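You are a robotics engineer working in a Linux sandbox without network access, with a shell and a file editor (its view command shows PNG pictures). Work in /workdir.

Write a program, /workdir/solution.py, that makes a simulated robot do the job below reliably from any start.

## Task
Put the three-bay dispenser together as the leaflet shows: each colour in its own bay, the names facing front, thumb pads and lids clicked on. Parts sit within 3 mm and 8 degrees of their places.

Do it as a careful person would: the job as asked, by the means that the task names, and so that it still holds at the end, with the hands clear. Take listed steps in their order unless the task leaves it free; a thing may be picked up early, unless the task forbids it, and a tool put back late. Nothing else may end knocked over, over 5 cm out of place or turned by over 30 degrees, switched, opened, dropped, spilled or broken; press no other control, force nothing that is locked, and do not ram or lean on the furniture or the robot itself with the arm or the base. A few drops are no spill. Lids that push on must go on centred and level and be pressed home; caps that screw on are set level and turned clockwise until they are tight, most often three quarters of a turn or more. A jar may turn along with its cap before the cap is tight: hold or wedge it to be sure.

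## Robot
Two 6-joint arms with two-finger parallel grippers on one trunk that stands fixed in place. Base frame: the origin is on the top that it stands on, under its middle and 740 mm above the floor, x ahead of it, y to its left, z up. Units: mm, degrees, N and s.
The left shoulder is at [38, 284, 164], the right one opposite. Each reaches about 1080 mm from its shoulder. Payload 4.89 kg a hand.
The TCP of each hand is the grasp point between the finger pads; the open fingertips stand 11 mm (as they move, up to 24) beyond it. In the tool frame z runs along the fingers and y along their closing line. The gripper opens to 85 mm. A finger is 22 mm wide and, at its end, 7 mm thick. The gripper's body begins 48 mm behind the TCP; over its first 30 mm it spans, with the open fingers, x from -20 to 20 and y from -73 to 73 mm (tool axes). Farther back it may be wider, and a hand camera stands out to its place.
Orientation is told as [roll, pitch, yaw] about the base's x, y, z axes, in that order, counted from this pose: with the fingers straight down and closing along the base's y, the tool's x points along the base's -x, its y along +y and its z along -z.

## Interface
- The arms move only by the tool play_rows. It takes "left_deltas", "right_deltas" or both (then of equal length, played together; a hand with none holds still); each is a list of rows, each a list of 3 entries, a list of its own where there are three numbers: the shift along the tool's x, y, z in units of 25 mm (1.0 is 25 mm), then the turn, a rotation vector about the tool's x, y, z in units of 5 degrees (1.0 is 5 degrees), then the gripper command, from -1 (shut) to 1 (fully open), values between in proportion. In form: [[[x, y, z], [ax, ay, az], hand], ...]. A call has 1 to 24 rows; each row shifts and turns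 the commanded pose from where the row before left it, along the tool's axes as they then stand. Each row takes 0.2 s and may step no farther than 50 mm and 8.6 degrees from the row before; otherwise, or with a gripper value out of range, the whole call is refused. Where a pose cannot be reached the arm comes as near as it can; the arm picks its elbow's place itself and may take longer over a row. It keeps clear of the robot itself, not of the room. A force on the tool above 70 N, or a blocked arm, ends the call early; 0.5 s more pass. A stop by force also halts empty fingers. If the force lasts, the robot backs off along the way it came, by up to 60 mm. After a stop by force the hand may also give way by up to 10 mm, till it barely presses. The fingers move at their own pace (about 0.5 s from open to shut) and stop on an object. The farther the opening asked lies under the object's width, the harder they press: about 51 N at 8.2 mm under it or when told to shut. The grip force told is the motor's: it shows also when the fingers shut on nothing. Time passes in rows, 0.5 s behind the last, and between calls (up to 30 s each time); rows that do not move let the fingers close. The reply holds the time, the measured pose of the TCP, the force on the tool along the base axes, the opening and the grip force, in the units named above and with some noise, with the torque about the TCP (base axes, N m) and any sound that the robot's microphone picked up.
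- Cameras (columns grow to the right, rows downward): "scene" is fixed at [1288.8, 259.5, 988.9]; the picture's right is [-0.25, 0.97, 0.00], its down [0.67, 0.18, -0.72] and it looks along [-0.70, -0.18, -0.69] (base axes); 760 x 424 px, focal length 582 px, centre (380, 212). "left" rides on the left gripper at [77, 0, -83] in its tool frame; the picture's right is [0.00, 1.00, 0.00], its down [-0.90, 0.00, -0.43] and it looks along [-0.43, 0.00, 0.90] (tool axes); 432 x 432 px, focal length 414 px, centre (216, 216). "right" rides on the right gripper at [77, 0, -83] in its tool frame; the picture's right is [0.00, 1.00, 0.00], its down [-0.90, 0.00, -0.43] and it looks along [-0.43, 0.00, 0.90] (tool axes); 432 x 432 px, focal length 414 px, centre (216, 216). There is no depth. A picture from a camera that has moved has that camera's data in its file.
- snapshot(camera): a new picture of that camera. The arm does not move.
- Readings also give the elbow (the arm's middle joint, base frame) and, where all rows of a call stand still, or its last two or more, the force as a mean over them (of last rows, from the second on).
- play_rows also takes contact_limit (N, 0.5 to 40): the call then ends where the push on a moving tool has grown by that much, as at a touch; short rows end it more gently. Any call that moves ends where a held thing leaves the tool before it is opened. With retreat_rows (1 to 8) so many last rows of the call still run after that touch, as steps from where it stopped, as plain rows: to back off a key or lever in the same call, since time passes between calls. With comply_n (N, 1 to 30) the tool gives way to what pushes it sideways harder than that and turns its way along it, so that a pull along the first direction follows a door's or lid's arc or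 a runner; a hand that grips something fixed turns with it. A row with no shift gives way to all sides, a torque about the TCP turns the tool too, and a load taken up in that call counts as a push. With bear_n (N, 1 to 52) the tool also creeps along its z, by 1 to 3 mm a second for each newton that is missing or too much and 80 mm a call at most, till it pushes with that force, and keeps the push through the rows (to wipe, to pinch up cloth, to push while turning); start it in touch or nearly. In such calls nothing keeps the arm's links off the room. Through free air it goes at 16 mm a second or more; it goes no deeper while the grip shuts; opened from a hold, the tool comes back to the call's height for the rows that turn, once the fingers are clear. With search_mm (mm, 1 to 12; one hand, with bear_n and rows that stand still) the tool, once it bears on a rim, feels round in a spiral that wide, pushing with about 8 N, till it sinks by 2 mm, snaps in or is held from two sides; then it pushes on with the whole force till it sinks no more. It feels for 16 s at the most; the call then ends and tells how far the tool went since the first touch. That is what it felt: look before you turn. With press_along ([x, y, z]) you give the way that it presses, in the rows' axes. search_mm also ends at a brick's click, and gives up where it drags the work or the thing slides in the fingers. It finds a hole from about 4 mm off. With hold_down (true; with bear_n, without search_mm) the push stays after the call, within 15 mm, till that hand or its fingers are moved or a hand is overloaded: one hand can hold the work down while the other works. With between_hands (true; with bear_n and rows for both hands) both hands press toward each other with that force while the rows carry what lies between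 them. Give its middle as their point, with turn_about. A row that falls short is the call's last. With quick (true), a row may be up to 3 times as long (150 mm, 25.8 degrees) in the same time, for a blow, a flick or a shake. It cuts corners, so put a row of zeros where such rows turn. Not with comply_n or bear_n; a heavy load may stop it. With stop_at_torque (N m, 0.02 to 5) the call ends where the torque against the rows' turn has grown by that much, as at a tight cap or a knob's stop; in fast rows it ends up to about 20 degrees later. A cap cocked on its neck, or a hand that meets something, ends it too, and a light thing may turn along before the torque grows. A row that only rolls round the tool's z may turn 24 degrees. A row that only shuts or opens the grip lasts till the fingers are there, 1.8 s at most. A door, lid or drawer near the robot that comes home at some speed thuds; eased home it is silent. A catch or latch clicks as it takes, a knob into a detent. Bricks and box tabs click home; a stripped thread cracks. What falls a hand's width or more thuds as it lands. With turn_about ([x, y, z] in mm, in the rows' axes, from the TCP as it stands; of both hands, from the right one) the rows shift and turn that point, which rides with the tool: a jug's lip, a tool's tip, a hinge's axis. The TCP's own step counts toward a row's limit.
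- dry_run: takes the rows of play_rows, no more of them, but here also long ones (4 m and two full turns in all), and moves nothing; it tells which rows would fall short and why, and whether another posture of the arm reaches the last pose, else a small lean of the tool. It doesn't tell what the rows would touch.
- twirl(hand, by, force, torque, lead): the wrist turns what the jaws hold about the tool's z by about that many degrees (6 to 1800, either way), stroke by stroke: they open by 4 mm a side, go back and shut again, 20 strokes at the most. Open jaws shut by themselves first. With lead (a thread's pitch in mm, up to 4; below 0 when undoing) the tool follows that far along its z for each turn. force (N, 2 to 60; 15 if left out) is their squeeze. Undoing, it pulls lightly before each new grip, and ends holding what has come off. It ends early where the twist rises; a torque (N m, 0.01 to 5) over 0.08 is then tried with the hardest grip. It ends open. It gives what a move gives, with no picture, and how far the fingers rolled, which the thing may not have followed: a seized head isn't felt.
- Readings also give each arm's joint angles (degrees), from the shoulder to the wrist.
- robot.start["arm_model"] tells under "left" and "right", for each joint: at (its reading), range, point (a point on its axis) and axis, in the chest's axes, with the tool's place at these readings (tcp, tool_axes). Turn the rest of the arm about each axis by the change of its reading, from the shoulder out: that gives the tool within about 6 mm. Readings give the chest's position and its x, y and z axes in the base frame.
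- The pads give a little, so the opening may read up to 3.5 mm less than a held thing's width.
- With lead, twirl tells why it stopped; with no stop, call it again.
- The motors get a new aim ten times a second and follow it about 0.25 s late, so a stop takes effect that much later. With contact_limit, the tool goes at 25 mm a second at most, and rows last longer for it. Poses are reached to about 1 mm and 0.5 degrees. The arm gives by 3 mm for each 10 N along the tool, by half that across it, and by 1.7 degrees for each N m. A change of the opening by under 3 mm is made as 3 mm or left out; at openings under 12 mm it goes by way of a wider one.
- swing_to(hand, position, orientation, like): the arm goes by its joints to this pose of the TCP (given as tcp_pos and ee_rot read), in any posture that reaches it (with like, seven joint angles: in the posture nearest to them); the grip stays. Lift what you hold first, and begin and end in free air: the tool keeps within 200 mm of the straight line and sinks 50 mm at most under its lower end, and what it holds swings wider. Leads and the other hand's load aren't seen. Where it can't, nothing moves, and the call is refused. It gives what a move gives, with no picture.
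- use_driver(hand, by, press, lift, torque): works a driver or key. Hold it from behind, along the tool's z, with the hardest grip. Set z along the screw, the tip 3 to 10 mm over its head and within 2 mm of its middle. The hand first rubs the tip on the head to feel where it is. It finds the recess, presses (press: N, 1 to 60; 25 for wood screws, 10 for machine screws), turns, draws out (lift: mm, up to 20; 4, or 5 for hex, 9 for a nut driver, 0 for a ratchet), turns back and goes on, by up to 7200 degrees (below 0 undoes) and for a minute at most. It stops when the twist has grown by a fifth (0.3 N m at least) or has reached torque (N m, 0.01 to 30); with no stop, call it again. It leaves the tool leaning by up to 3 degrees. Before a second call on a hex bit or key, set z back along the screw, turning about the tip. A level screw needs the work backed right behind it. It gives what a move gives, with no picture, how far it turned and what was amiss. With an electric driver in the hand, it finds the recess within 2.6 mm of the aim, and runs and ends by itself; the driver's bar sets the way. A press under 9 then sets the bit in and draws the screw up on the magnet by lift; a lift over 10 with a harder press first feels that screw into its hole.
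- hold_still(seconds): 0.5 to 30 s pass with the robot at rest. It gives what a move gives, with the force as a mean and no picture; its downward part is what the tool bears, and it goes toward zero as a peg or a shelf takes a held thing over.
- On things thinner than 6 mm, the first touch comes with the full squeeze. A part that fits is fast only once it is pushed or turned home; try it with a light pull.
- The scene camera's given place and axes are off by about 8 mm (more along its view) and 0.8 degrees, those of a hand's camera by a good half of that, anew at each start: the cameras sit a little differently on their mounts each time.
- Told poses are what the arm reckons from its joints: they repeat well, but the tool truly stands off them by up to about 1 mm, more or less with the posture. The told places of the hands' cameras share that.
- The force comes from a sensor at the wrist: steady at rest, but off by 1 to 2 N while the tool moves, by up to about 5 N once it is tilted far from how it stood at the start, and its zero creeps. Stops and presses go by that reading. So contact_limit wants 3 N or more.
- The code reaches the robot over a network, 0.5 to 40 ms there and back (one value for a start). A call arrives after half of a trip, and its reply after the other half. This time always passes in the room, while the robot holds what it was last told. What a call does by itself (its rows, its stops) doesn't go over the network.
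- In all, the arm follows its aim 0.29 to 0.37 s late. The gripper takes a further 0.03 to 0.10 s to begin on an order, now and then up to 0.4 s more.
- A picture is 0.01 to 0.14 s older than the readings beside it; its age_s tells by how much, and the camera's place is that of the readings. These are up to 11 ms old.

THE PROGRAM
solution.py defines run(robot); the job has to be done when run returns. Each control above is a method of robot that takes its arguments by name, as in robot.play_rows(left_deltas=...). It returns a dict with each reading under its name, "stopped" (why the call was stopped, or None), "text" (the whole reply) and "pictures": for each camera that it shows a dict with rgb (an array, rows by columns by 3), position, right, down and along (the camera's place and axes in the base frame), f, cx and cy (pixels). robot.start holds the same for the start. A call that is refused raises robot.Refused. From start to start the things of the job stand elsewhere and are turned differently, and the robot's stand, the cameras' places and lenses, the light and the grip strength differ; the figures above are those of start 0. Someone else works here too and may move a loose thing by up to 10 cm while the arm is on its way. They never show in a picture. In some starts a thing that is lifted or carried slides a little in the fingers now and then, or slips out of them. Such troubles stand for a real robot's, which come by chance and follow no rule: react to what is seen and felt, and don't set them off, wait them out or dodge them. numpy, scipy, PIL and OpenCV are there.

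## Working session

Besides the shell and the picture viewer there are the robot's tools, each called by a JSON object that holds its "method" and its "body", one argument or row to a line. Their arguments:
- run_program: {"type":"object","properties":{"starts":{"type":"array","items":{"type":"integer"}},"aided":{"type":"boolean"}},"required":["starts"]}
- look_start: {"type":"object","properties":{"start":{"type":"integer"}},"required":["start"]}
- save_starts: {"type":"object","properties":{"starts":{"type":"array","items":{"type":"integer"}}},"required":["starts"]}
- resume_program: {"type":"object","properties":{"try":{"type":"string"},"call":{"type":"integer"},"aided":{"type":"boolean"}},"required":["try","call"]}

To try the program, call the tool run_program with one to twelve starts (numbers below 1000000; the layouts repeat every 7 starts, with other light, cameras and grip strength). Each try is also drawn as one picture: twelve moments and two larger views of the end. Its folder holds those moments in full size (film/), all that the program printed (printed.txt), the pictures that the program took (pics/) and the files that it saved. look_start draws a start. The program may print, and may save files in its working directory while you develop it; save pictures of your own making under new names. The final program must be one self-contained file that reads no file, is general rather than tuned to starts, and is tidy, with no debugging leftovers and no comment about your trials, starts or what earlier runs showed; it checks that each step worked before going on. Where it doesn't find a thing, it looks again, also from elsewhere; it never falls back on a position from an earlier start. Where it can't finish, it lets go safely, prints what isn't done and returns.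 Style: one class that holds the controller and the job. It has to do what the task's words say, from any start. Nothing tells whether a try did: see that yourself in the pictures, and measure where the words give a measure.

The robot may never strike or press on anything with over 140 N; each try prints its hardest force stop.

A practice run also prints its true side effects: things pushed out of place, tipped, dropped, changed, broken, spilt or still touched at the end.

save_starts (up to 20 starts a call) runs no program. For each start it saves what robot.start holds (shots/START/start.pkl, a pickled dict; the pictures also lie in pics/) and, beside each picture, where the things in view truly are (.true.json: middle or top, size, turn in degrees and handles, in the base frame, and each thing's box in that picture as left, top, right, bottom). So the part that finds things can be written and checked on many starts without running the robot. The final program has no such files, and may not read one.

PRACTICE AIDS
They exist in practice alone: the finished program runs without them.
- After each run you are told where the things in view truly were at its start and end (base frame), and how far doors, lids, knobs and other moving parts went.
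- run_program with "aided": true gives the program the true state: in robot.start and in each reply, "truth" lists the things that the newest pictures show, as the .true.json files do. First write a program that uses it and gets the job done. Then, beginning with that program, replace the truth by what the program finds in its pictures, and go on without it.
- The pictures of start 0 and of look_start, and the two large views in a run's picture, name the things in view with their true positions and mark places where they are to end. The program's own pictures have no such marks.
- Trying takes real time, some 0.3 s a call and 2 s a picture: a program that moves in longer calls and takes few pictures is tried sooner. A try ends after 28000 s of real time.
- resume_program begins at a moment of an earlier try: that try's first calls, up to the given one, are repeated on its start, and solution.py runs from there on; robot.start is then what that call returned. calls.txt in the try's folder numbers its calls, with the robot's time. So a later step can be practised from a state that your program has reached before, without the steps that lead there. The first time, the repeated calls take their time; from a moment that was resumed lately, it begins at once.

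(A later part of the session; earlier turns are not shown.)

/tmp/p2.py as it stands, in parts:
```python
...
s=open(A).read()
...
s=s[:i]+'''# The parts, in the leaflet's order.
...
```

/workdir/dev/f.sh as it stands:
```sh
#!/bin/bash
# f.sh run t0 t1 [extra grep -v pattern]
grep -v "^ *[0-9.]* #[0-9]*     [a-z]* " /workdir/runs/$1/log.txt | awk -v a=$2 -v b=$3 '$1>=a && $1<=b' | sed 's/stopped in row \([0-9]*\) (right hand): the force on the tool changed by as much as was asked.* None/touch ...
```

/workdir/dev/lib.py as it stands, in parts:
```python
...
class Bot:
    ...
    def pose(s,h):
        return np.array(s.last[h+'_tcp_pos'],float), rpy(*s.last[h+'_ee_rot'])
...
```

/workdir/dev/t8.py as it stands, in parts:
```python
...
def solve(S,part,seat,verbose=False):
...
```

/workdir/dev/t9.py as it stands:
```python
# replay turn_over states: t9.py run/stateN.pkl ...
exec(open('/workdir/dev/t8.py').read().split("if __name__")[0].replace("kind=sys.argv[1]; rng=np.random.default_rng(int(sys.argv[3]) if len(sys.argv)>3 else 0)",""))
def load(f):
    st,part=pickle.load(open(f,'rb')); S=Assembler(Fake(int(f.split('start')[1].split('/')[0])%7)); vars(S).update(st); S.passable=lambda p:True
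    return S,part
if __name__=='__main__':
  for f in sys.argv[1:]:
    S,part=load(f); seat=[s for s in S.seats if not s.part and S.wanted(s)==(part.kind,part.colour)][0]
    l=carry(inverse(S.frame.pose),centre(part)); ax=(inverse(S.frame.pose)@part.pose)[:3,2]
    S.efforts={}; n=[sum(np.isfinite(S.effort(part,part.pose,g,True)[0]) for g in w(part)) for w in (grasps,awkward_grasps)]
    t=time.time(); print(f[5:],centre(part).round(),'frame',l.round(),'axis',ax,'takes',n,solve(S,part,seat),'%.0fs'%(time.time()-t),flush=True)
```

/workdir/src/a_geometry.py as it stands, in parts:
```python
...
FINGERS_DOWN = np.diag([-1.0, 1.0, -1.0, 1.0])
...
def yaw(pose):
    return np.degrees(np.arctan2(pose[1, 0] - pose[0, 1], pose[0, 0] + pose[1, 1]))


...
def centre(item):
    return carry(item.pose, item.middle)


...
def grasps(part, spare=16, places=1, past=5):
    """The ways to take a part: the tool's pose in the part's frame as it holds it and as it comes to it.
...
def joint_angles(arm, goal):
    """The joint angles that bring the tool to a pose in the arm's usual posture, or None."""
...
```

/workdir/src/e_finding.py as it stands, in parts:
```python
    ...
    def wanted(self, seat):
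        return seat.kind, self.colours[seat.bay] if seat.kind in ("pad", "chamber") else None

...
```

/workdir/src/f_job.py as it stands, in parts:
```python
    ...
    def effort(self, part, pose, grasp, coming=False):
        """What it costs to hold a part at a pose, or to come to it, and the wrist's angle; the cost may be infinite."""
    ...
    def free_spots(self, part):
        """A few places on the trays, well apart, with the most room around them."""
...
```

{"method": "run_program", "body": {
  "starts": [0,1,2,3,4,5,6,7,8,9,10,11],
  "aided": true
}}

```text
start 0: the program ran to its end; ended at 856 s after 748 calls; force stops 0; side effects: none; picture: runs/020_start0/film.png
truly, at the start (base frame, mm): dispenser frame middle [324.0, 20.0, 56.0], turned 55.0 degrees; dispenser pump middle [76.0, -207.0, 37.0], turned 48.0 degrees; shampoo chamber middle [601.0, 297.0, 54.0], turned 45.0 degrees; dispenser pump middle [119.0, -159.0, 37.0], turned 48.0 degrees; rinse chamber middle [474.0, 170.0, 54.0], turned 45.0 degrees; dispenser pump middle [163.0, -111.0, 37.0], turned 48.0 degrees; gel chamber middle [537.0, 233.0, 54.0], turned 45.0 degrees; chamber lid middle [544.0, 99.0, 17.0], turned 45.0 degrees; yellow thumb pad middle [197.0, -230.0, 13.0], turned 48.0 degrees; chamber lid middle [608.0, 163.0, 17.0], turned 45.0 degrees; pink thumb pad middle [241.0, -181.0, 13.0], turned 48.0 degrees; chamber lid middle [672.0, 226.0, 17.0], turned 45.0 degrees; teal thumb pad middle [153.0, -278.0, 13.0], turned 48.0 degrees; dispenser tray middle [573.0, 198.0, 6.0], turned 45.0 degrees; dispenser leaflet middle [189.0, 244.0, 133.0], turned 56.0 degrees
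truly, at the end (base frame, mm): dispenser frame middle [324.0, 21.0, 56.0], turned 55.0 degrees; shampoo chamber middle [274.0, -30.0, 142.0], turned 55.0 degrees; rinse chamber middle [314.0, 27.0, 142.0], turned 54.0 degrees; gel chamber middle [353.0, 85.0, 142.0], turned 55.0 degrees; chamber lid middle [274.0, -30.0, 198.0], turned 55.0 degrees; yellow thumb pad middle [316.0, -59.0, 85.0], turned 132.0 degrees; chamber lid middle [314.0, 27.0, 198.0], turned -126.0 degrees; pink thumb pad middle [356.0, -2.0, 85.0], turned 131.0 degrees; chamber lid middle [353.0, 85.0, 198.0], turned 55.0 degrees; teal thumb pad middle [396.0, 55.0, 85.0], turned 132.0 degrees
[180] Looking again: DROP pump z103.
[520] Looking again: DROP chamber z24.
[608] Looking again: DROP chamber z22.
[744] Looking again: DROP lid z216.
The dispenser is put together.
t 856.1 calls 748 pics 113 cpu 102

start 1: the program ran to its end; ended at 956 s after 812 calls; force stops 0; side effects: none; picture: runs/020_start1/film.png
truly, at the start (base frame, mm): dispenser frame middle [333.0, -14.0, 56.0], turned 36.0 degrees; dispenser pump middle [65.0, -211.0, 37.0], turned 51.0 degrees; shampoo chamber middle [601.0, 297.0, 54.0], turned 45.0 degrees; dispenser pump middle [106.0, -161.0, 37.0], turned 51.0 degrees; rinse chamber middle [474.0, 170.0, 54.0], turned 45.0 degrees; dispenser pump middle [147.0, -110.0, 37.0], turned 51.0 degrees; gel chamber middle [537.0, 233.0, 54.0], turned 45.0 degrees; chamber lid middle [544.0, 99.0, 17.0], turned 45.0 degrees; yellow thumb pad middle [188.0, -227.0, 13.0], turned 51.0 degrees; chamber lid middle [608.0, 163.0, 17.0], turned 45.0 degrees; pink thumb pad middle [229.0, -176.0, 13.0], turned 51.0 degrees; chamber lid middle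 [672.0, 226.0, 17.0], turned 45.0 degrees; teal thumb pad middle [146.0, -277.0, 13.0], turned 51.0 degrees; dispenser tray middle [573.0, 198.0, 6.0], turned 45.0 degrees; dispenser leaflet middle [207.0, 257.0, 133.0], turned 44.0 degrees
truly, at the end (base frame, mm): dispenser frame middle [333.0, -14.0, 56.0], turned 36.0 degrees; shampoo chamber middle [270.0, -45.0, 142.0], turned 36.0 degrees; rinse chamber middle [327.0, -3.0, 142.0], turned 36.0 degrees; gel chamber middle [383.0, 37.0, 142.0], turned 36.0 degrees; chamber lid middle [270.0, -45.0, 198.0], turned 36.0 degrees; yellow thumb pad middle [300.0, -87.0, 85.0], turned 115.0 degrees; chamber lid middle [327.0, -3.0, 198.0], turned 36.0 degrees; pink thumb pad middle [357.0, -46.0, 85.0], turned -36.0 degrees; chamber lid middle [383.0, 37.0, 198.0], turned 36.0 degrees; teal thumb pad middle [413.0, -4.0, 85.0], turned 116.0 degrees
[93] Looking again: DROP pump z54.
[552] Looking again: DROP chamber z24.
[594] Looking again: DROP chamber z88.
[831] Looking again: DROP lid z97.
The dispenser is put together.
t 956.0 calls 812 pics 125 cpu 119

start 2: the program ran to its end; ended at 3368 s after 2660 calls; force stops 0; side effects: none; picture: runs/020_start2/film.png
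truly, at the start (base frame, mm): dispenser frame middle [337.0, 8.0, 56.0], turned 24.0 degrees; dispenser pump middle [57.0, -184.0, 37.0], turned 37.0 degrees; shampoo chamber middle [608.0, 287.0, 54.0], turned 46.0 degrees; dispenser pump middle [109.0, -145.0, 37.0], turned 37.0 degrees; rinse chamber middle [481.0, 159.0, 54.0], turned 46.0 degrees; dispenser pump middle [161.0, -106.0, 37.0], turned 37.0 degrees; gel chamber middle [544.0, 223.0, 54.0], turned 46.0 degrees; chamber lid middle [553.0, 89.0, 17.0], turned 46.0 degrees; yellow thumb pad middle [173.0, -229.0, 13.0], turned 37.0 degrees; chamber lid middle [616.0, 153.0, 17.0], turned 46.0 degrees; pink thumb pad middle [224.0, -190.0, 13.0], turned 37.0 degrees; chamber lid middle [679.0, 217.0, 17.0], turned 46.0 degrees; teal thumb pad middle [121.0, -268.0, 13.0], turned 37.0 degrees; dispenser leaflet middle [177.0, 245.0, 133.0], turned 38.0 degrees; dispenser tray middle [580.0, 188.0, 6.0], turned 46.0 degrees
truly, at the end (base frame, mm): dispenser frame middle [337.0, 8.0, 56.0], turned 24.0 degrees; shampoo chamber middle [269.0, -9.0, 142.0], turned 25.0 degrees; rinse chamber middle [332.0, 20.0, 142.0], turned 24.0 degrees; gel chamber middle [396.0, 48.0, 142.0], turned 22.0 degrees; chamber lid middle [269.0, -9.0, 198.0], turned 25.0 degrees; yellow thumb pad middle [290.0, -57.0, 85.0], turned 92.0 degrees; chamber lid middle [584.0, 121.0, 17.0], turned 117.0 degrees; pink thumb pad middle [354.0, -28.0, 85.0], turned -26.0 degrees; chamber lid middle [683.0, 220.0, 17.0], turned 40.0 degrees; teal thumb pad middle [418.0, 1.0, 85.0], turned 90.0 degrees
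[113] Looking again: DROP pump z103.
[406] Looking again: the pad is no longer where it was.
[661] Looking again: DROP chamber z127.
[706] Looking again: the chamber could not be made out where it was expected.
[871] Looking again: DROP chamber z136.
[1340] Looking again: DROP lid z215.
[1587] Looking again: the lid could not be turned the right way up.
[1834] Looking again: the lid could not be turned the right way up.
[2086] Looking again: the lid could not be turned the right way up.
[2338] Looking again: the lid could not be turned the right way up.
[2581] Looking again: the lid could not be turned the right way up.
[2831] Looking again: the lid could not be turned the right way up.
[3087] Looking again: the lid could not be turned the right way up.
[3343] Looking again: the lid could not be turned the right way up.
GAVE UP
t 3367.6 calls 2660 pics 379 cpu 672

start 3: the program ran to its end; ended at 1064 s after 838 calls; force stops 0; side effects: none; picture: runs/020_start3/film.png
truly, at the start (base frame, mm): dispenser frame middle [371.0, 73.0, 56.0], turned 49.0 degrees; dispenser pump middle [107.0, -164.0, 37.0], turned 56.0 degrees; shampoo chamber middle [591.0, 382.0, 54.0], turned 44.0 degrees; dispenser pump middle [144.0, -111.0, 37.0], turned 56.0 degrees; rinse chamber middle [461.0, 258.0, 54.0], turned 44.0 degrees; dispenser pump middle [180.0, -57.0, 37.0], turned 56.0 degrees; gel chamber middle [526.0, 320.0, 54.0], turned 44.0 degrees; chamber lid middle [531.0, 186.0, 17.0], turned 44.0 degrees; yellow thumb pad middle [231.0, -170.0, 13.0], turned 56.0 degrees; chamber lid middle [596.0, 248.0, 17.0], turned 44.0 degrees; pink thumb pad middle [267.0, -116.0, 13.0], turned 56.0 degrees; chamber lid middle [661.0, 310.0,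 17.0], turned 44.0 degrees; teal thumb pad middle [194.0, -223.0, 13.0], turned 56.0 degrees; dispenser tray middle [561.0, 284.0, 6.0], turned 44.0 degrees; dispenser leaflet middle [201.0, 248.0, 133.0], turned 56.0 degrees
truly, at the end (base frame, mm): dispenser frame middle [371.0, 73.0, 56.0], turned 49.0 degrees; shampoo chamber middle [316.0, 28.0, 142.0], turned 50.0 degrees; rinse chamber middle [360.0, 81.0, 142.0], turned 49.0 degrees; gel chamber middle [409.0, 134.0, 142.0], turned 49.0 degrees; chamber lid middle [316.0, 28.0, 198.0], turned 50.0 degrees; yellow thumb pad middle [354.0, -6.0, 85.0], turned 40.0 degrees; chamber lid middle [360.0, 81.0, 198.0], turned 49.0 degrees; pink thumb pad middle [400.0, 47.0, 85.0], turned 72.0 degrees; chamber lid middle [409.0, 134.0, 198.0], turned 49.0 degrees; teal thumb pad middle [447.0, 99.0, 85.0], turned 131.0 degrees
[182] Looking again: DROP pump z75.
[286] Looking again: the pad is no longer where it was.
[575] Looking again: DROP chamber z136.
[747] Looking again: DROP chamber z81.
[841] Looking again: DROP lid z134.
The dispenser is put together.
t 1063.9 calls 838 pics 128 cpu 169

start 4: the program ran to its end; ended at 1575 s after 978 calls; force stops 0; side effects: dp chamber rinse on the floor; picture: runs/020_start4/film.png
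truly, at the start (base frame, mm): dispenser frame middle [311.0, 72.0, 56.0], turned 44.0 degrees; dispenser pump middle [65.0, -128.0, 37.0], turned 45.0 degrees; shampoo chamber middle [616.0, 356.0, 54.0], turned 45.0 degrees; dispenser pump middle [111.0, -82.0, 37.0], turned 45.0 degrees; rinse chamber middle [489.0, 227.0, 54.0], turned 45.0 degrees; dispenser pump middle [157.0, -37.0, 37.0], turned 45.0 degrees; gel chamber middle [552.0, 291.0, 54.0], turned 45.0 degrees; chamber lid middle [560.0, 157.0, 17.0], turned 45.0 degrees; yellow thumb pad middle [185.0, -157.0, 13.0], turned 45.0 degrees; chamber lid middle [624.0, 221.0, 17.0], turned 45.0 degrees; pink thumb pad middle [231.0, -111.0, 13.0], turned 45.0 degrees; chamber lid middle [687.0, 285.0, 17.0], turned 45.0 degrees; teal thumb pad middle [138.0, -203.0, 13.0], turned 45.0 degrees; dispenser leaflet middle [240.0, 300.0, 133.0], turned 56.0 degrees; dispenser tray middle [588.0, 256.0, 6.0], turned 45.0 degrees
truly, at the end (base frame, mm): dispenser frame middle [311.0, 72.0, 56.0], turned 44.0 degrees; shampoo chamber middle [251.0, 32.0, 142.0], turned 44.0 degrees; rinse chamber middle [740.0, -353.0, -711.0], turned -144.0 degrees; gel chamber middle [352.0, 129.0, 142.0], turned 44.0 degrees; chamber lid middle [574.0, 160.0, 17.0], turned 52.0 degrees; yellow thumb pad middle [288.0, -5.0, 85.0], turned 87.0 degrees; chamber lid middle [624.0, 221.0, 17.0], turned 45.0 degrees; pink thumb pad middle [339.0, 44.0, 85.0], turned 59.0 degrees; chamber lid middle [687.0, 285.0, 17.0], turned 45.0 degrees; teal thumb pad middle [389.0, 92.0, 85.0], turned 86.0 degrees; dispenser leaflet middle [240.0, 300.0, 133.0], turned 56.0 degrees
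[178] Looking again: DROP pump z54.
[605] Looking again: DROP chamber z122.
[724] Looking again: DROP chamber z135.
[778] Looking again: the chamber could not be made out where it was expected.
[867] Looking again: the chamber could not be made out where it was expected.
[984] Looking again: no chamber was found for the pink bay.
[1052] Looking again: no chamber was found for the pink bay.
[1124] Looking again: no chamber was found for the pink bay.
[1198] Looking again: no chamber was found for the pink bay.
[1275] Looking again: no chamber was found for the pink bay.
[1354] Looking again: no chamber was found for the pink bay.
[1429] Looking again: no chamber was found for the pink bay.
[1502] Looking again: no chamber was found for the pink bay.
GAVE UP
t 1574.8 calls 978 pics 176 cpu 644

start 5: the program ran to its end; ended at 1015 s after 858 calls; force stops 0; side effects: none; picture: runs/020_start5/film.png
truly, at the start (base frame, mm): dispenser frame middle [350.0, 49.0, 56.0], turned 57.0 degrees; dispenser pump middle [70.0, -138.0, 37.0], turned 45.0 degrees; shampoo chamber middle [601.0, 368.0, 54.0], turned 45.0 degrees; dispenser pump middle [116.0, -92.0, 37.0], turned 45.0 degrees; rinse chamber middle [474.0, 240.0, 54.0], turned 45.0 degrees; dispenser pump middle [162.0, -46.0, 37.0], turned 45.0 degrees; gel chamber middle [537.0, 304.0, 54.0], turned 45.0 degrees; chamber lid middle [544.0, 170.0, 17.0], turned 45.0 degrees; yellow thumb pad middle [190.0, -166.0, 13.0], turned 45.0 degrees; chamber lid middle [608.0, 233.0, 17.0], turned 45.0 degrees; pink thumb pad middle [236.0, -120.0, 13.0], turned 45.0 degrees; chamber lid middle [672.0, 297.0, 17.0], turned 45.0 degrees; teal thumb pad middle [144.0, -212.0, 13.0], turned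 45.0 degrees; dispenser leaflet middle [146.0, 238.0, 133.0], turned 53.0 degrees; dispenser tray middle [573.0, 269.0, 6.0], turned 45.0 degrees
truly, at the end (base frame, mm): dispenser frame middle [350.0, 48.0, 56.0], turned 57.0 degrees; shampoo chamber middle [302.0, -4.0, 142.0], turned 56.0 degrees; rinse chamber middle [340.0, 56.0, 142.0], turned 58.0 degrees; gel chamber middle [378.0, 114.0, 142.0], turned 58.0 degrees; chamber lid middle [302.0, -4.0, 198.0], turned 56.0 degrees; yellow thumb pad middle [345.0, -32.0, 85.0], turned -20.0 degrees; chamber lid middle [340.0, 56.0, 198.0], turned 58.0 degrees; pink thumb pad middle [383.0, 27.0, 85.0], turned 40.0 degrees; chamber lid middle [378.0, 114.0, 198.0], turned 58.0 degrees; teal thumb pad middle [421.0, 86.0, 85.0], turned -46.0 degrees
[154] Looking again: DROP pump z129.
[607] Looking again: DROP chamber z22.
[649] Looking again: DROP chamber z118.
[821] Looking again: DROP lid z41.
The dispenser is put together.
t 1014.5 calls 858 pics 124 cpu 157

start 6: the program ran to its end; ended at 1006 s after 834 calls; force stops 0; side effects: none; picture: runs/020_start6/film.png
truly, at the start (base frame, mm): dispenser frame middle [343.0, -14.0, 56.0], turned 45.0 degrees; dispenser pump middle [62.0, -175.0, 37.0], turned 37.0 degrees; shampoo chamber middle [601.0, 297.0, 54.0], turned 45.0 degrees; dispenser pump middle [114.0, -136.0, 37.0], turned 37.0 degrees; rinse chamber middle [474.0, 170.0, 54.0], turned 45.0 degrees; dispenser pump middle [166.0, -96.0, 37.0], turned 37.0 degrees; gel chamber middle [537.0, 233.0, 54.0], turned 45.0 degrees; chamber lid middle [544.0, 99.0, 17.0], turned 45.0 degrees; yellow thumb pad middle [177.0, -219.0, 13.0], turned 37.0 degrees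; chamber lid middle [608.0, 163.0, 17.0], turned 45.0 degrees; pink thumb pad middle [229.0, -180.0, 13.0], turned 37.0 degrees; chamber lid middle [672.0, 226.0, 17.0], turned 45.0 degrees; teal thumb pad middle [125.0, -258.0, 13.0], turned 37.0 degrees; dispenser tray middle [573.0, 198.0, 6.0], turned 45.0 degrees; dispenser leaflet middle [181.0, 237.0, 133.0], turned 51.0 degrees
truly, at the end (base frame, mm): dispenser frame middle [344.0, -14.0, 56.0], turned 45.0 degrees; shampoo chamber middle [285.0, -55.0, 142.0], turned 45.0 degrees; rinse chamber middle [335.0, -5.0, 142.0], turned 45.0 degrees; gel chamber middle [384.0, 44.0, 142.0], turned 46.0 degrees; chamber lid middle [285.0, -55.0, 198.0], turned 45.0 degrees; yellow thumb pad middle [322.0, -92.0, 85.0], turned -66.0 degrees; chamber lid middle [335.0, -5.0, 198.0], turned 45.0 degrees; pink thumb pad middle [372.0, -42.0, 85.0], turned -35.0 degrees; chamber lid middle [384.0, 44.0, 198.0], turned 46.0 degrees; teal thumb pad middle [421.0, 7.0, 85.0], turned -68.0 degrees
[143] Looking again: DROP pump z55.
[588] Looking again: DROP chamber z43.
[727] Looking again: DROP chamber z89.
[818] Looking again: DROP lid z124.
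The dispenser is put together.
t 1005.6 calls 834 pics 124 cpu 120

start 7: the program ran to its end; ended at 1612 s after 1184 calls; force stops 0; side effects: none; picture: runs/020_start7/film.png
truly, at the start (base frame, mm): dispenser frame middle [324.0, 20.0, 56.0], turned 55.0 degrees; dispenser pump middle [76.0, -207.0, 37.0], turned 48.0 degrees; shampoo chamber middle [601.0, 297.0, 54.0], turned 45.0 degrees; dispenser pump middle [119.0, -159.0, 37.0], turned 48.0 degrees; rinse chamber middle [474.0, 170.0, 54.0], turned 45.0 degrees; dispenser pump middle [163.0, -111.0, 37.0], turned 48.0 degrees; gel chamber middle [537.0, 233.0, 54.0], turned 45.0 degrees; chamber lid middle [544.0, 99.0, 17.0], turned 45.0 degrees; yellow thumb pad middle [197.0, -230.0, 13.0], turned 48.0 degrees; chamber lid middle [608.0, 163.0, 17.0], turned 45.0 degrees; pink thumb pad middle [241.0, -181.0, 13.0], turned 48.0 degrees; chamber lid middle [672.0, 226.0, 17.0], turned 45.0 degrees; teal thumb pad middle [153.0, -278.0, 13.0], turned 48.0 degrees; dispenser tray middle [573.0, 198.0, 6.0], turned 45.0 degrees; dispenser leaflet middle [189.0, 244.0, 133.0], turned 56.0 degrees
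truly, at the end (base frame, mm): dispenser frame middle [324.0, 20.0, 56.0], turned 55.0 degrees; shampoo chamber middle [273.0, -30.0, 142.0], turned 54.0 degrees; rinse chamber middle [314.0, 27.0, 142.0], turned 54.0 degrees; gel chamber middle [355.0, 85.0, 142.0], turned 54.0 degrees; chamber lid middle [273.0, -30.0, 198.0], turned 54.0 degrees; yellow thumb pad middle [316.0, -60.0, 85.0], turned 141.0 degrees; chamber lid middle [314.0, 27.0, 198.0], turned 54.0 degrees; pink thumb pad middle [356.0, -2.0, 85.0], turned 143.0 degrees; chamber lid middle [355.0, 85.0, 198.0], turned 54.0 degrees; teal thumb pad middle [397.0, 55.0, 85.0], turned 145.0 degrees
[128] Looking again: DROP pump z109.
[189] Looking again: the fingers did not take the pump squarely.
[305] Looking again: the hand met something.
[418] Looking again: the hand met something.
[589] Looking again: there is no place from which to look at the pump.
[622] Looking again: there is no place from which to look at the pump.
[702] Looking again: there is no place from which to look at the pump.
[1135] Looking again: DROP chamber z90.
[1281] Looking again: DROP chamber z89.
[1544] Looking again: DROP lid z79.
The dispenser is put together.
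t 1612.2 calls 1184 pics 189 cpu 457

start 8: the program ran to its end; ended at 1002 s after 825 calls; force stops 0; side effects: none; picture: runs/020_start8/film.png
truly, at the start (base frame, mm): dispenser frame middle [333.0, -14.0, 56.0], turned 36.0 degrees; dispenser pump middle [65.0, -211.0, 37.0], turned 51.0 degrees; shampoo chamber middle [601.0, 297.0, 54.0], turned 45.0 degrees; dispenser pump middle [106.0, -161.0, 37.0], turned 51.0 degrees; rinse chamber middle [474.0, 170.0, 54.0], turned 45.0 degrees; dispenser pump middle [147.0, -110.0, 37.0], turned 51.0 degrees; gel chamber middle [537.0, 233.0, 54.0], turned 45.0 degrees; chamber lid middle [544.0, 99.0, 17.0], turned 45.0 degrees; yellow thumb pad middle [188.0, -227.0, 13.0], turned 51.0 degrees; chamber lid middle [608.0, 163.0, 17.0], turned 45.0 degrees; pink thumb pad middle [229.0, -176.0, 13.0], turned 51.0 degrees; chamber lid middle [672.0, 226.0, 17.0], turned 45.0 degrees; teal thumb pad middle [146.0, -277.0, 13.0], turned 51.0 degrees; dispenser tray middle [573.0, 198.0, 6.0], turned 45.0 degrees; dispenser leaflet middle [207.0, 257.0, 133.0], turned 44.0 degrees
truly, at the end (base frame, mm): dispenser frame middle [333.0, -13.0, 56.0], turned 37.0 degrees; shampoo chamber middle [270.0, -46.0, 142.0], turned 36.0 degrees; rinse chamber middle [325.0, -4.0, 142.0], turned 36.0 degrees; gel chamber middle [382.0, 39.0, 142.0], turned 37.0 degrees; chamber lid middle [270.0, -46.0, 198.0], turned 36.0 degrees; yellow thumb pad middle [300.0, -87.0, 85.0], turned 27.0 degrees; chamber lid middle [325.0, -4.0, 198.0], turned 36.0 degrees; pink thumb pad middle [356.0, -45.0, 85.0], turned -32.0 degrees; chamber lid middle [382.0, 39.0, 198.0], turned 37.0 degrees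; teal thumb pad middle [412.0, -3.0, 85.0], turned 116.0 degrees
truly, parts that move: brown carton back bottom flap turns from 90 (shut) to 0 (open) degrees: 0 at the start, 0 to 0 on the way, 0 at the end; brown carton left bottom flap turns from 90 (shut) to 0 (open) degrees: 0 at the start, 0 to 0 on the way, 0 at the end; brown carton front bottom flap turns from 90 (shut) to 0 (open) degrees: 0 at the start, 0 to 0 on the way, 0 at the end
[150] Looking again: DROP pump z119.
[342] Looking again: the pad is no longer where it was.
[574] Looking again: DROP chamber z144.
[749] Looking again: DROP chamber z40.
[885] Looking again: DROP lid z129.
The dispenser is put together.
t 1002.1 calls 825 pics 125 cpu 134

start 9: the program ran to its end; ended at 1783 s after 1023 calls; force stops 0; side effects: dp chamber rinse on the floor; picture: runs/020_start9/film.png
truly, at the start (base frame, mm): dispenser frame middle [337.0, 8.0, 56.0], turned 24.0 degrees; dispenser pump middle [57.0, -184.0, 37.0], turned 37.0 degrees; shampoo chamber middle [608.0, 287.0, 54.0], turned 46.0 degrees; dispenser pump middle [109.0, -145.0, 37.0], turned 37.0 degrees; rinse chamber middle [481.0, 159.0, 54.0], turned 46.0 degrees; dispenser pump middle [161.0, -106.0, 37.0], turned 37.0 degrees; gel chamber middle [544.0, 223.0, 54.0], turned 46.0 degrees; chamber lid middle [553.0, 89.0, 17.0], turned 46.0 degrees; yellow thumb pad middle [173.0, -229.0, 13.0], turned 37.0 degrees; chamber lid middle [616.0, 153.0, 17.0], turned 46.0 degrees; pink thumb pad middle [224.0, -190.0, 13.0], turned 37.0 degrees; chamber lid middle [679.0, 217.0, 17.0], turned 46.0 degrees; teal thumb pad middle [121.0, -268.0, 13.0], turned 37.0 degrees; dispenser leaflet middle [177.0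, 245.0, 133.0], turned 38.0 degrees; dispenser tray middle [580.0, 188.0, 6.0], turned 46.0 degrees
truly, at the end (base frame, mm): dispenser frame middle [337.0, 8.0, 56.0], turned 24.0 degrees; shampoo chamber middle [269.0, -9.0, 142.0], turned 24.0 degrees; dispenser pump middle [332.0, 20.0, 71.0], turned 61.0 degrees; rinse chamber middle [478.0, -33.0, -715.0], turned -82.0 degrees; gel chamber middle [396.0, 49.0, 142.0], turned 25.0 degrees; chamber lid middle [574.0, 114.0, 17.0], turned 45.0 degrees; yellow thumb pad middle [290.0, -57.0, 85.0], turned 92.0 degrees; chamber lid middle [616.0, 153.0, 17.0], turned 45.0 degrees; pink thumb pad middle [354.0, -28.0, 85.0], turned 90.0 degrees; chamber lid middle [679.0, 217.0, 17.0], turned 45.0 degrees; teal thumb pad middle [418.0, 1.0, 85.0], turned 91.0 degrees; dispenser leaflet middle [177.0, 245.0, 133.0], turned 38.0 degrees
[201] Looking again: DROP pump z127.
[244] Looking again: there is no place from which to look at the pump.
[292] Looking again: there is no place from which to look at the pump.
[338] Looking again: there is no place from which to look at the pump.
[383] Looking again: there is no place from which to look at the pump.
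[460] Looking again: there is no place from which to look at the pump.
[482] Looking again: there is no place from which to look at the pump.
[887] Looking again: DROP chamber z136.
[956] Looking again: the chamber could not be made out where it was expected.
[1014] Looking again: no chamber was found for the pink bay.
[1074] Looking again: no chamber was found for the pink bay.
[1191] Looking again: no chamber was found for the pink bay.
[1276] Looking again: no chamber was found for the pink bay.
[1363] Looking again: no chamber was found for the pink bay.
[1442] Looking again: the chamber could not be made out where it was expected.
[1506] Looking again: no chamber was found for the pink bay.
[1572] Looking again: no chamber was found for the pink bay.
[1640] Looking again: no chamber was found for the pink bay.
[1718] Looking again: the chamber could not be made out where it was expected.
GAVE UP
t 1783.3 calls 1023 pics 202 cpu 982

start 10: the program ran to its end; ended at 872 s after 712 calls; force stops 0; side effects: none; picture: runs/020_start10/film.png
truly, at the start (base frame, mm): dispenser frame middle [371.0, 73.0, 56.0], turned 49.0 degrees; dispenser pump middle [107.0, -164.0, 37.0], turned 56.0 degrees; shampoo chamber middle [591.0, 382.0, 54.0], turned 44.0 degrees; dispenser pump middle [144.0, -111.0, 37.0], turned 56.0 degrees; rinse chamber middle [461.0, 258.0, 54.0], turned 44.0 degrees; dispenser pump middle [180.0, -57.0, 37.0], turned 56.0 degrees; gel chamber middle [526.0, 320.0, 54.0], turned 44.0 degrees; chamber lid middle [531.0, 186.0, 17.0], turned 44.0 degrees; yellow thumb pad middle [231.0, -170.0, 13.0], turned 56.0 degrees; chamber lid middle [596.0, 248.0, 17.0], turned 44.0 degrees; pink thumb pad middle [267.0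, -116.0, 13.0], turned 56.0 degrees; chamber lid middle [661.0, 310.0, 17.0], turned 44.0 degrees; teal thumb pad middle [194.0, -223.0, 13.0], turned 56.0 degrees; dispenser tray middle [561.0, 284.0, 6.0], turned 44.0 degrees; dispenser leaflet middle [201.0, 248.0, 133.0], turned 56.0 degrees
truly, at the end (base frame, mm): dispenser frame middle [371.0, 73.0, 56.0], turned 49.0 degrees; shampoo chamber middle [315.0, 29.0, 142.0], turned 48.0 degrees; rinse chamber middle [361.0, 82.0, 142.0], turned 49.0 degrees; gel chamber middle [408.0, 134.0, 142.0], turned 48.0 degrees; chamber lid middle [315.0, 29.0, 198.0], turned -132.0 degrees; yellow thumb pad middle [354.0, -6.0, 85.0], turned 106.0 degrees; chamber lid middle [361.0, 82.0, 198.0], turned 49.0 degrees; pink thumb pad middle [400.0, 47.0, 85.0], turned 72.0 degrees; chamber lid middle [408.0, 134.0, 198.0], turned 48.0 degrees; teal thumb pad middle [447.0, 99.0, 85.0], turned 133.0 degrees
[94] Looking again: DROP pump z44.
[454] Looking again: DROP chamber z146.
[544] Looking again: DROP chamber z136.
[713] Looking again: DROP lid z176.
The dispenser is put together.
t 871.7 calls 712 pics 114 cpu 153

start 11: the program ran to its end; ended at 4011 s after 2983 calls; force stops 0; side effects: none; picture: runs/020_start11/film.png
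truly, at the start (base frame, mm): dispenser frame middle [311.0, 72.0, 56.0], turned 44.0 degrees; dispenser pump middle [65.0, -128.0, 37.0], turned 45.0 degrees; shampoo chamber middle [616.0, 356.0, 54.0], turned 45.0 degrees; dispenser pump middle [111.0, -82.0, 37.0], turned 45.0 degrees; rinse chamber middle [489.0, 227.0, 54.0], turned 45.0 degrees; dispenser pump middle [157.0, -37.0, 37.0], turned 45.0 degrees; gel chamber middle [552.0, 291.0, 54.0], turned 45.0 degrees; chamber lid middle [560.0, 157.0, 17.0], turned 45.0 degrees; yellow thumb pad middle [185.0, -157.0, 13.0], turned 45.0 degrees; chamber lid middle [624.0, 221.0, 17.0], turned 45.0 degrees; pink thumb pad middle [231.0, -111.0, 13.0], turned 45.0 degrees; chamber lid middle [687.0, 285.0, 17.0], turned 45.0 degrees; teal thumb pad middle [138.0, -203.0, 13.0], turned 45.0 degrees; dispenser tray middle [588.0, 256.0, 6.0], turned 45.0 degrees; dispenser leaflet middle [240.0, 300.0, 133.0], turned 56.0 degrees
truly, at the end (base frame, mm): dispenser frame middle [382.0, 6.0, 56.0], turned 35.0 degrees; dispenser pump middle [432.0, 57.0, 71.0], turned 22.0 degrees; shampoo chamber middle [319.0, -24.0, 142.0], turned 35.0 degrees; rinse chamber middle [375.0, 16.0, 142.0], turned 35.0 degrees; gel chamber middle [524.0, 261.0, 54.0], turned 109.0 degrees; chamber lid middle [563.0, 161.0, 17.0], turned 46.0 degrees; yellow thumb pad middle [348.0, -67.0, 85.0], turned 80.0 degrees; chamber lid middle [626.0, 225.0, 17.0], turned 46.0 degrees; pink thumb pad middle [405.0, -26.0, 85.0], turned 49.0 degrees; chamber lid middle [688.0, 290.0, 17.0], turned 46.0 degrees; teal thumb pad middle [462.0, 14.0, 85.0], turned 79.0 degrees
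[183] Looking again: DROP pump z63.
[228] Looking again: the hand met something.
[588] Looking again: DROP chamber z146.
[676] Looking again: the hand met something.
[752] Looking again: the hand met something.
[841] Looking again: the chamber is no longer where it was.
[965] Looking again: DROP chamber z104.
[1253] Looking again: the chamber could not be turned the right way up.
[1511] Looking again: the chamber could not be turned the right way up.
[1779] Looking again: the chamber could not be turned the right way up.
[2115] Looking again: the chamber could not be turned the right way up.
[2382] Looking again: the chamber could not be turned the right way up.
[2651] Looking again: the chamber could not be turned the right way up.
[2917] Looking again: the chamber could not be turned the right way up.
[3179] Looking again: the chamber could not be turned the right way up.
[3450] Looking again: the chamber could not be turned the right way up.
[3721] Looking again: the chamber could not be turned the right way up.
[3988] Looking again: the chamber could not be turned the right way up.
GAVE UP
t 4010.6 calls 2983 pics 443 cpu 861
```

```bash
cd /workdir; dev/f.sh 020_start2 1340 1590 "rank\|look\[\|follow.*True\|touch row" | head -50
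```

```text
1340.3 #958 DROP lid 14 20 [429.8  65.2 215.3] in frame [107.7  15.4 215.3]
1340.3 #958 SETBACK RuntimeError('DROP lid z215') ['insert']
1350.6 #972 ===== lid 1 cpu 401
1363.0 #980  examined lid None ['66/66', '68/68'] at [513.4  14.9  10.8] lean 180.0 yaw -1.1
1363.0 #980  plan grasps 2 dry 0 None
1369.9 #983  plan grasps 2 dry 0 None
1369.9 #983  plan grasps 70 dry 0 None
1369.9 #983  plan grasps 864 dry 0 None
1369.9 #985  plan grasps 60 dry 0 ('w', 58, 'tilt', 180, 'skew', 0, 'yaw 28 -> -62', 'lean 180', '[552.1  88.5  29. ]')
1386.9 #997  picked lid w 58.1 hold [ 0.4  0.  -0.3]
1399.4 #1007   push 4 -> 1.5 click False 1.8:0(0,-0) 1.5:3(-0,-1) 1.5:1(-0,-1) xy [ 0.3 -0.1]
1409.1 #1017  examined lid None ['69/69', '68/68'] at [551.7  88.6  15.4] err [-0.3  0.6 -1.6] lean 179.9/180 yaw 97.1/-151.0
1409.1 #1017  plan grasps 2 dry 0 None
1414.4 #1020  plan grasps 2 dry 0 None
1414.4 #1020  plan grasps 72 dry 0 None
1414.4 #1020  plan grasps 864 dry 0 None
1414.4 #1022  plan grasps 48 dry 0 ('w', 50, 'tilt', 180, 'skew', 0, 'yaw 29 -> -61', 'lean 180', '[584.6 120.1  29. ]')
1434.0 #1036  picked lid w 49.6 hold [-0.6  0.   2.3]
1444.9 #1045   push 4 -> 1.3 click False 1.3:1(1,0) 1.3:2(0,0) 1.3:4(0,1) 1.3:0(1,1) xy [0.1 0.4]
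1458.6 #1056  examined lid None ['71/79', '77/77'] at [584.6 120.6  15.6] err [ 0.6 -0.4 -1.4] lean 179.9/180 yaw 58.5/119.0
1458.6 #1056  plan grasps 2 dry 0 None
1467.0 #1060  plan grasps 2 dry 0 None
1467.0 #1060  plan grasps 72 dry 0 None
1467.0 #1060  plan grasps 864 dry 0 None
1467.0 #1062  plan grasps 48 dry 0 ('w', 50, 'tilt', 180, 'skew', 0, 'yaw -61 -> -61', 'lean 180', '[616.3 152.   29. ]')
1487.1 #1076  picked lid w 50.0 hold [-1.1  0.   2. ]
1495.2 #1084   push 4 -> 1.8 click False 1.8:1(0,0) 1.8:3(-0,0) 1.8:2(0,-0) xy [0.  0.1]
1505.1 #1094  examined lid None ['68/68', '68/68'] at [615.8 152.3  15.5] err [ 0.8  0.3 -1.5] lean 179.7/180 yaw -108.5/119.0
1505.1 #1094  plan grasps 2 dry 0 None
1510.5 #1097  plan grasps 2 dry 0 None
1510.5 #1097  plan grasps 72 dry 0 None
1510.5 #1097  plan grasps 864 dry 0 None
1510.5 #1099  plan grasps 48 dry 0 ('w', 50, 'tilt', 180, 'skew', 0, 'yaw -61 -> -61', 'lean 180', '[584.6 120.1  29.1]')
1530.3 #1113  picked lid w 49.6 hold [-0.1  0.   0.8]
1540.4 #1123   push 4 -> 1.2 click False 1.2:2(0,0) 1.2:3(0,0) 1.3:1(0,0) xy [ 0.6 -0.1]
1550.3 #1133  examined lid None ['68/69', '68/68'] at [584.6 120.1  15. ] err [ 0.6  0.1 -2. ] lean 179.9/180 yaw 12.3/119.0
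1550.3 #1133  plan grasps 2 dry 0 None
1555.7 #1136  plan grasps 2 dry 0 None
1555.7 #1136  plan grasps 72 dry 0 None
1555.7 #1136  plan grasps 864 dry 0 None
1555.7 #1138  plan grasps 48 dry 0 ('w', 50, 'tilt', 180, 'skew', 0, 'yaw -61 -> -61', 'lean 180', '[616.3 151.9  29. ]')
1573.8 #1150  picked lid w 50.0 hold [0.3 0.  1.8]
1584.7 #1161   push 4 -> 1.6 click False 1.6:-0(-0,-0) 1.6:2(-1,0) 1.6:4(-1,0) 1.6:0(-0,-0) xy [0.1 0.4]
1587.1 #1163 SETBACK RuntimeError('the lid could not be turned the right way up') []
```

```bash
cd /workdir && dev/f.sh 020_start11 965 1260 "rank\|look\[\|follow.*True\|touch row" | head -50
```

```text
 965.1 #674 DROP chamber 10 17 [498.5 152.6 104. ] in frame [179.  54. 104.]
 965.1 #674 SETBACK RuntimeError('DROP chamber z104') ['insert']
 976.7 #688 ===== chamber 2 cpu 293
1015.9 #704  NOT PLAIN
1015.9 #704  examined chamber teal ['100/116', '117/117', '116/116', '111/116'] at [532.8 281.2  32.1] err [-0.2  0.2 -0.9] lean 95.0/86 yaw 7.6/7.0
1015.9 #706  plan grasps 72 dry 0 ('w', 58.6, 'tilt', -50, 'skew', 0, 'yaw -83 -> 30', 'lean 0', '[616.5 355.6   4. ]')
1037.3 #720  picked chamber w 58.0 hold [67.3  0.  65.2]
1049.4 #728   push 4 -> 2.7 click False 2.7:2(0,0) 2.7:4(-0,-0) 2.7:2(0,0) xy [0.1 0.3]
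1060.1 #738  examined chamber teal ['133/144', '121/157'] at [615.5 354.9  53.3] err [-0.5  0.9 -0.7] lean 180.0/180 yaw 1.1/120.0
1060.1 #738  plan grasps 1 dry 0 None
1065.8 #741  plan grasps 1 dry 0 None
1065.8 #741  plan grasps 72 dry 0 None
1065.8 #741  plan grasps 88 dry 0 None
1065.8 #743  plan grasps 48 dry 0 ('w', 58.6, 'tilt', 150, 'skew', 0, 'yaw 30 -> -0', 'lean 180', '[556.  293.7 104. ]')
1087.2 #757  picked chamber w 58.0 hold [-5.6  0.  -2.2]
1098.7 #767   push 4 -> 1.8 click False 1.8:2(1,0) 1.8:4(1,-0) 2.1:1(0,0) xy [0.3 0.1]
1109.5 #777  examined chamber teal ['137/143', '116/116'] at [556.1 293.   52.8] err [ 0.1 -0.  -1.2] lean 179.7/180 yaw -118.9/90.0
1109.5 #777  plan grasps 1 dry 0 None
1115.3 #780  plan grasps 1 dry 0 None
1115.3 #780  plan grasps 72 dry 0 None
1115.3 #780  plan grasps 88 dry 0 None
1115.3 #782  plan grasps 48 dry 0 ('w', 50.5, 'tilt', 195, 'skew', 0, 'yaw -90 -> -60', 'lean 180', '[523.6 261.7 104.1]')
1135.7 #794  picked chamber w 50.0 hold [ 3.1  0.  -3.7]
1147.1 #804   push 4 -> 0.8 click False 0.8:2(0,0) 0.8:4(0,-0) 0.8:2(-0,0) xy [0.2 0.3]
1158.6 #814  examined chamber teal ['119/144', '84/137'] at [523.5 261.9  54.5] err [-0.5  0.9  0.5] lean 180.0/180 yaw 113.2/120.0
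1158.6 #814  plan grasps 1 dry 0 None
1163.7 #817  plan grasps 1 dry 0 None
1163.7 #817  plan grasps 72 dry 0 None
1163.7 #817  plan grasps 60 dry 0 None
1163.7 #819  plan grasps 48 dry 0 ('w', 50.5, 'tilt', 180, 'skew', 0, 'yaw -60 -> -60', 'lean 180', '[491.5 229.2 104. ]')
1187.2 #833  picked chamber w 50.0 hold [-0.2  0.  -6.4]
1198.7 #843   push 4 -> 0.7 click False 0.8:2(-0,0) 0.7:4(0,-0) 0.8:1(0,0) xy [0.3 0.1]
1210.2 #853  examined chamber teal ['112/144', '93/144'] at [491.8 229.2  53.8] err [-0.2  0.2 -0.2] lean 180.0/180 yaw 83.7/120.0
1210.2 #853  plan grasps 1 dry 0 None
1215.6 #856  plan grasps 1 dry 0 None
1215.6 #856  plan grasps 72 dry 0 None
1215.6 #856  plan grasps 48 dry 0 None
1215.6 #858  plan grasps 48 dry 0 ('w', 50.5, 'tilt', 180, 'skew', 0, 'yaw -61 -> -61', 'lean 180', '[523.7 261.5 104. ]')
1239.2 #872  picked chamber w 50.0 hold [-0.7  0.  -6.5]
1250.5 #882   push 4 -> 0.8 click False 0.8:2(-0,-0) 0.8:3(-0,0) 0.9:2(-0,-0) xy [-0.5  0.3]
1253.1 #884 SETBACK RuntimeError('the chamber could not be turned the right way up') []
```

```bash
cd /workdir && cat dev/t8.py; ls runs/020_start2/state*.pkl runs/020_start11/state*.pkl | tr '\n' ' ' | cut -c1-900; python3 dev/t9.py runs/020_start2/state1020.pkl runs/020_start11/state780.pkl
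```

```text
# planner coverage on random fallen poses: t8.py kind n [seed]
exec(open('/workdir/dev/base.py').read())
kind=sys.argv[1]; rng=np.random.default_rng(int(sys.argv[3]) if len(sys.argv)>3 else 0)
LEAF={0:(268,192.7,56),1:(274,188.4,44),2:(236,169,38),3:(280.3,194.4,56),4:(320.1,248.6,56),5:(223.2,179.7,53),6:(256,177,51)}
def world(n,kind,bay):
    S=Assembler(Fake(n)); S.colours=COLOURS; S.passable=lambda p: True
    T=json.load(open(glob.glob(f'/workdir/shots/{n}/pics/*scene.true.json')[0]))['things']
    things=[t for t in map(true_thing,T) if t]
    fp=[t for t in things if t.kind=='frame'][0].pose; S.loose=[t for t in things if t.kind!='frame']
    S.sleeves=[make_sleeve(p) for p in S.loose if p.kind=='pump']
    S.trays=[make_tray([p for p in S.loose if p.kind in k]) for k in TRAYS]
    x,y,a=LEAF[n]; S.leaflet=posed(make_leaflet(),shift(x,y,0)@turn(z=a))
    for s in S.seats:
        p=min((p for p in S.loose if (p.kind,p.colour)==S.wanted(s)),key=lambda p:np.linalg.norm(centre(p)[:2]-fp[:2,3]))
        if (s.kind,s.bay)==(kind,bay): break
        s.part,s.pose=p,S.seat_pose(s); S.loose=[q for q in S.loose if q is not p]
    S.build_frame(fp); S.tool=S.home
    return S,p,s
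def solve(S,part,seat,verbose=False):
    steps=[]
    S.pick=lambda p,g: steps.append(f"t{g.tilt}/h{lean(p.pose@g.coming@FINGERS_DOWN):.0f}")
    def put(p): part.pose=p if part.kind!='lid' or lean(p)>70 else shift(*carry(p,part.middle)[:2],4)@turn(z=yaw(p)); part.pose=levelled(part); steps.append(f"L{lean(p):.0f}@{centre(part)[0]:.0f},{centre(part)[1]:.0f}")
    S.put_down=put
    goals=[S.frame.pose@S.seat_pose(seat)@turn(z=a) for a in PARTS[part.kind].spins]
    for k in range(5):
        if S.plan(part,goals): return True,steps
        try: S.turn_over(part)
        except RuntimeError: return False,steps
    return False,steps
if __name__=='__main__':
  for k in range(int(sys.argv[2])):
    n,bay=rng.integers(7),rng.integers(3); S,part,seat=world(n,kind,bay)
    a,b=centre(part)[:2],(S.frame.pose@S.seat_pose(seat))[:2,3]
    while True:
        xy=a+(b-a)*rng.random()+rng.normal(0,45,2)
        tip,roll={'pump':[(77,0)],'pad':[(87,0),(180,0)],'chamber':[(90,0),(90,90),(90,180),(90,270)],'lid':[(144,90),(144,270)]}[kind][rng.integers({'pump':1,'pad':2,'chamber':4,'lid':2}[kind])]
        part.pose=shift(*xy)@resting(part,turn(z=rng.random()*360)@turn(y=tip)@turn(z=roll),2)
        l=carry(inverse(S.frame.pose),centre(part))
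        if gap(carry(part.pose,part.points),S.around(part),1)>0.5 and not (abs(l[0])<115 and abs(l[1])<57) and all(np.linalg.norm(centre(o)[:2]-xy)>25 for o in S.loose if o is not part): break
    g=gap(carry(part.pose,part.points),S.around(part),40); t=time.time(); r=solve(S,part,seat)
    print(n,bay,xy.round(),'frame',l[:2].round(),'tip',tip,'gap %.0f'%g,r,'%.0fs'%(time.time()-t),flush=True)
runs/020_start11/state1021.pkl runs/020_start11/state1057.pkl runs/020_start11/state1110.pkl runs/020_start11/state1146.pkl runs/020_start11/state1184.pkl runs/020_start11/state1215.pkl runs/020_start11/state1254.pkl runs/020_start11/state1350.pkl runs/020_start11/state1386.pkl runs/020_start11/state1434.pkl runs/020_start11/state1473.pkl runs/020_start11/state1507.pkl runs/020_start11/state1555.pkl runs/020_start11/state1594.pkl runs/020_start11/state1629.pkl runs/020_start11/state1668.pkl runs/020_start11/state1707.pkl runs/020_start11/state1756.pkl runs/020_start11/state1793.pkl runs/020_start11/state1832.pkl runs/020_start11/state1868.pkl runs/020_start11/state1905.pkl runs/020_start11/state1961.pkl runs/020_start11/state2000.pkl runs/020_start11/state2032.pkl runs/020_start11/state2070.pkl runs/020_start11/state2109.pkl runs/020_start11/state2164.pkl runs/020_start11/state2200.pkl r
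020_start2/state1020.pkl [552.  89.  15.] frame [229. -12.  15.] axis [ 0.  0. -1.] takes [np.int64(19), np.int64(19)] (False, ['t180/h0', 'L180@585,120', 't180/h0', 'L180@616,152', 't180/h0', 'L180@585,120', 't180/h0', 'L180@616,152', 't180/h0', 'L180@585,120']) 20s
020_start11/state780.pkl [556. 293.  53.] frame [306. 136.  53.] axis [-0. -0. -1.] takes [np.int64(16), np.int64(71)] (False, ['t195/h15', 'L180@524,261', 't180/h0', 'L180@491,229', 't180/h0', 'L180@524,261', 't180/h0', 'L180@491,229', 't180/h0', 'L180@524,261']) 31s
```

```bash
cd /workdir && cat > /tmp/why.py <<'EOF'
exec(open('/workdir/dev/t9.py').read().split("if __name__=='__main__':\n  for f")[0])
for f in ('runs/020_start2/state1020.pkl','runs/020_start11/state780.pkl'):
    S,part=load(f); seat=[s for s in S.seats if not s.part and S.wanted(s)==(part.kind,part.colour)][0]
    print(f,'spots',np.round(S.free_spots(part)).tolist(),'loose',[(p.kind,centre(p).round().tolist()) for p in S.loose],'failed',len(S.failed_tools))
    S.efforts={}
    print([(g.width,g.tilt,round(yaw(part.pose@g.coming@FINGERS_DOWN)),round(S.effort(part,part.pose,g,True)[0],1)) for g in grasps(part) if np.isfinite(S.effort(part,part.pose,g,True)[0])])
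    S.posture=lambda tool: joint_angles(S.arm,tool); S.efforts={}
    print('no wrist',[(g.width,g.tilt,round(yaw(part.pose@g.coming@FINGERS_DOWN)),round(S.effort(part,part.pose,g,True)[0],1)) for g in grasps(part) if np.isfinite(S.effort(part,part.pose,g,True)[0])])
    print(solve(S,part,seat))
EOF
python3 /tmp/why.py
```

```text
runs/020_start2/state1020.pkl spots [[552.0, 89.0], [585.0, 120.0], [517.0, 124.0], [550.0, 156.0], [616.0, 152.0]] loose [('lid', [683.0, 219.0, 16.0]), ('lid', [552.0, 89.0, 15.0])] failed 0
[(58, 135, -61, np.float64(3.2)), (58, 135, 119, np.float64(3.2)), (58, 150, -61, np.float64(1.4)), (58, 150, 119, np.float64(1.4)), (58, 165, -61, np.float64(0.4)), (58, 165, 119, np.float64(0.4)), (50, 180, 29, np.float64(0.0)), (58, 180, -61, np.float64(0.0)), (58, 180, 119, np.float64(0.0)), (50, 195, 29, np.float64(0.4)), (58, 195, -61, np.float64(0.4)), (58, 195, 119, np.float64(0.4)), (50, 210, 29, np.float64(1.4)), (58, 210, -61, np.float64(1.4)), (58, 210, 119, np.float64(1.4)), (58, 225, -61, np.float64(3.2)), (58, 225, 119, np.float64(3.2)), (58, 240, -61, np.float64(5.8)), (58, 240, 119, np.float64(5.7))]
no wrist [(58, 135, -61, np.float64(3.2)), (58, 135, 119, np.float64(3.2)), (58, 150, -61, np.float64(1.4)), (58, 150, 119, np.float64(1.4)), (58, 165, -61, np.float64(0.4)), (58, 165, 119, np.float64(0.4)), (50, 180, 29, np.float64(0.0)), (58, 180, -61, np.float64(0.0)), (58, 180, 119, np.float64(0.0)), (50, 195, 29, np.float64(0.4)), (58, 195, -61, np.float64(0.4)), (58, 195, 119, np.float64(0.4)), (50, 210, 29, np.float64(1.4)), (58, 210, -61, np.float64(1.4)), (58, 210, 119, np.float64(1.4)), (58, 225, -61, np.float64(3.2)), (58, 225, 119, np.float64(3.2)), (58, 240, -61, np.float64(5.8)), (58, 240, 119, np.float64(5.7))]
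(False, ['t180/h0', 'L180@585,120', 't180/h0', 'L180@616,152', 't180/h0', 'L180@585,120', 't180/h0', 'L180@616,152', 't180/h0', 'L180@585,120'])
runs/020_start11/state780.pkl spots [[556.0, 294.0], [586.0, 325.0], [617.0, 356.0], [524.0, 261.0], [491.0, 229.0]] loose [('chamber', [556.0, 293.0, 53.0]), ('chamber', [524.0, 79.0, 28.0]), ('lid', [564.0, 159.0, 15.0]), ('lid', [629.0, 226.0, 16.0]), ('lid', [690.0, 290.0, 15.0])] failed 3
[(50.5, 120, 90, np.float64(5.7)), (50.5, 135, 90, np.float64(3.2)), (50.5, 150, 90, np.float64(1.4)), (58.6, 150, 0, np.float64(1.4)), (50.5, 165, 90, np.float64(0.3)), (58.6, 165, 0, np.float64(0.4)), (50.5, 180, -90, np.float64(1.4)), (50.5, 180, 90, np.float64(1.4)), (58.6, 180, 180, np.float64(1.4)), (58.6, 180, 0, np.float64(1.4)), (50.5, 195, -90, np.float64(0.3)), (58.6, 195, 180, np.float64(0.4)), (50.5, 210, -90, np.float64(1.4)), (58.6, 210, 180, np.float64(1.4)), (50.5, 225, -90, np.float64(3.2)), (50.5, 240, -90, np.float64(5.7))]
no wrist [(50.5, 120, 90, np.float64(5.7)), (50.5, 135, 90, np.float64(3.2)), (50.5, 150, 90, np.float64(1.4)), (58.6, 150, 0, np.float64(1.4)), (50.5, 165, 90, np.float64(0.3)), (58.6, 165, 0, np.float64(0.4)), (50.5, 180, -90, np.float64(1.4)), (50.5, 180, 90, np.float64(1.4)), (58.6, 180, 180, np.float64(1.4)), (58.6, 180, 0, np.float64(1.4)), (50.5, 195, -90, np.float64(0.3)), (58.6, 195, 180, np.float64(0.4)), (50.5, 210, -90, np.float64(1.4)), (58.6, 210, 180, np.float64(1.4)), (50.5, 225, -90, np.float64(3.2)), (58.6, 225, 180, np.float64(3.2)), (50.5, 240, -90, np.float64(5.7))]
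(False, ['t195/h15', 'L180@524,261', 't180/h0', 'L180@491,229', 't180/h0', 'L180@524,261', 't180/h0', 'L180@491,229', 't180/h0', 'L180@524,261'])
```

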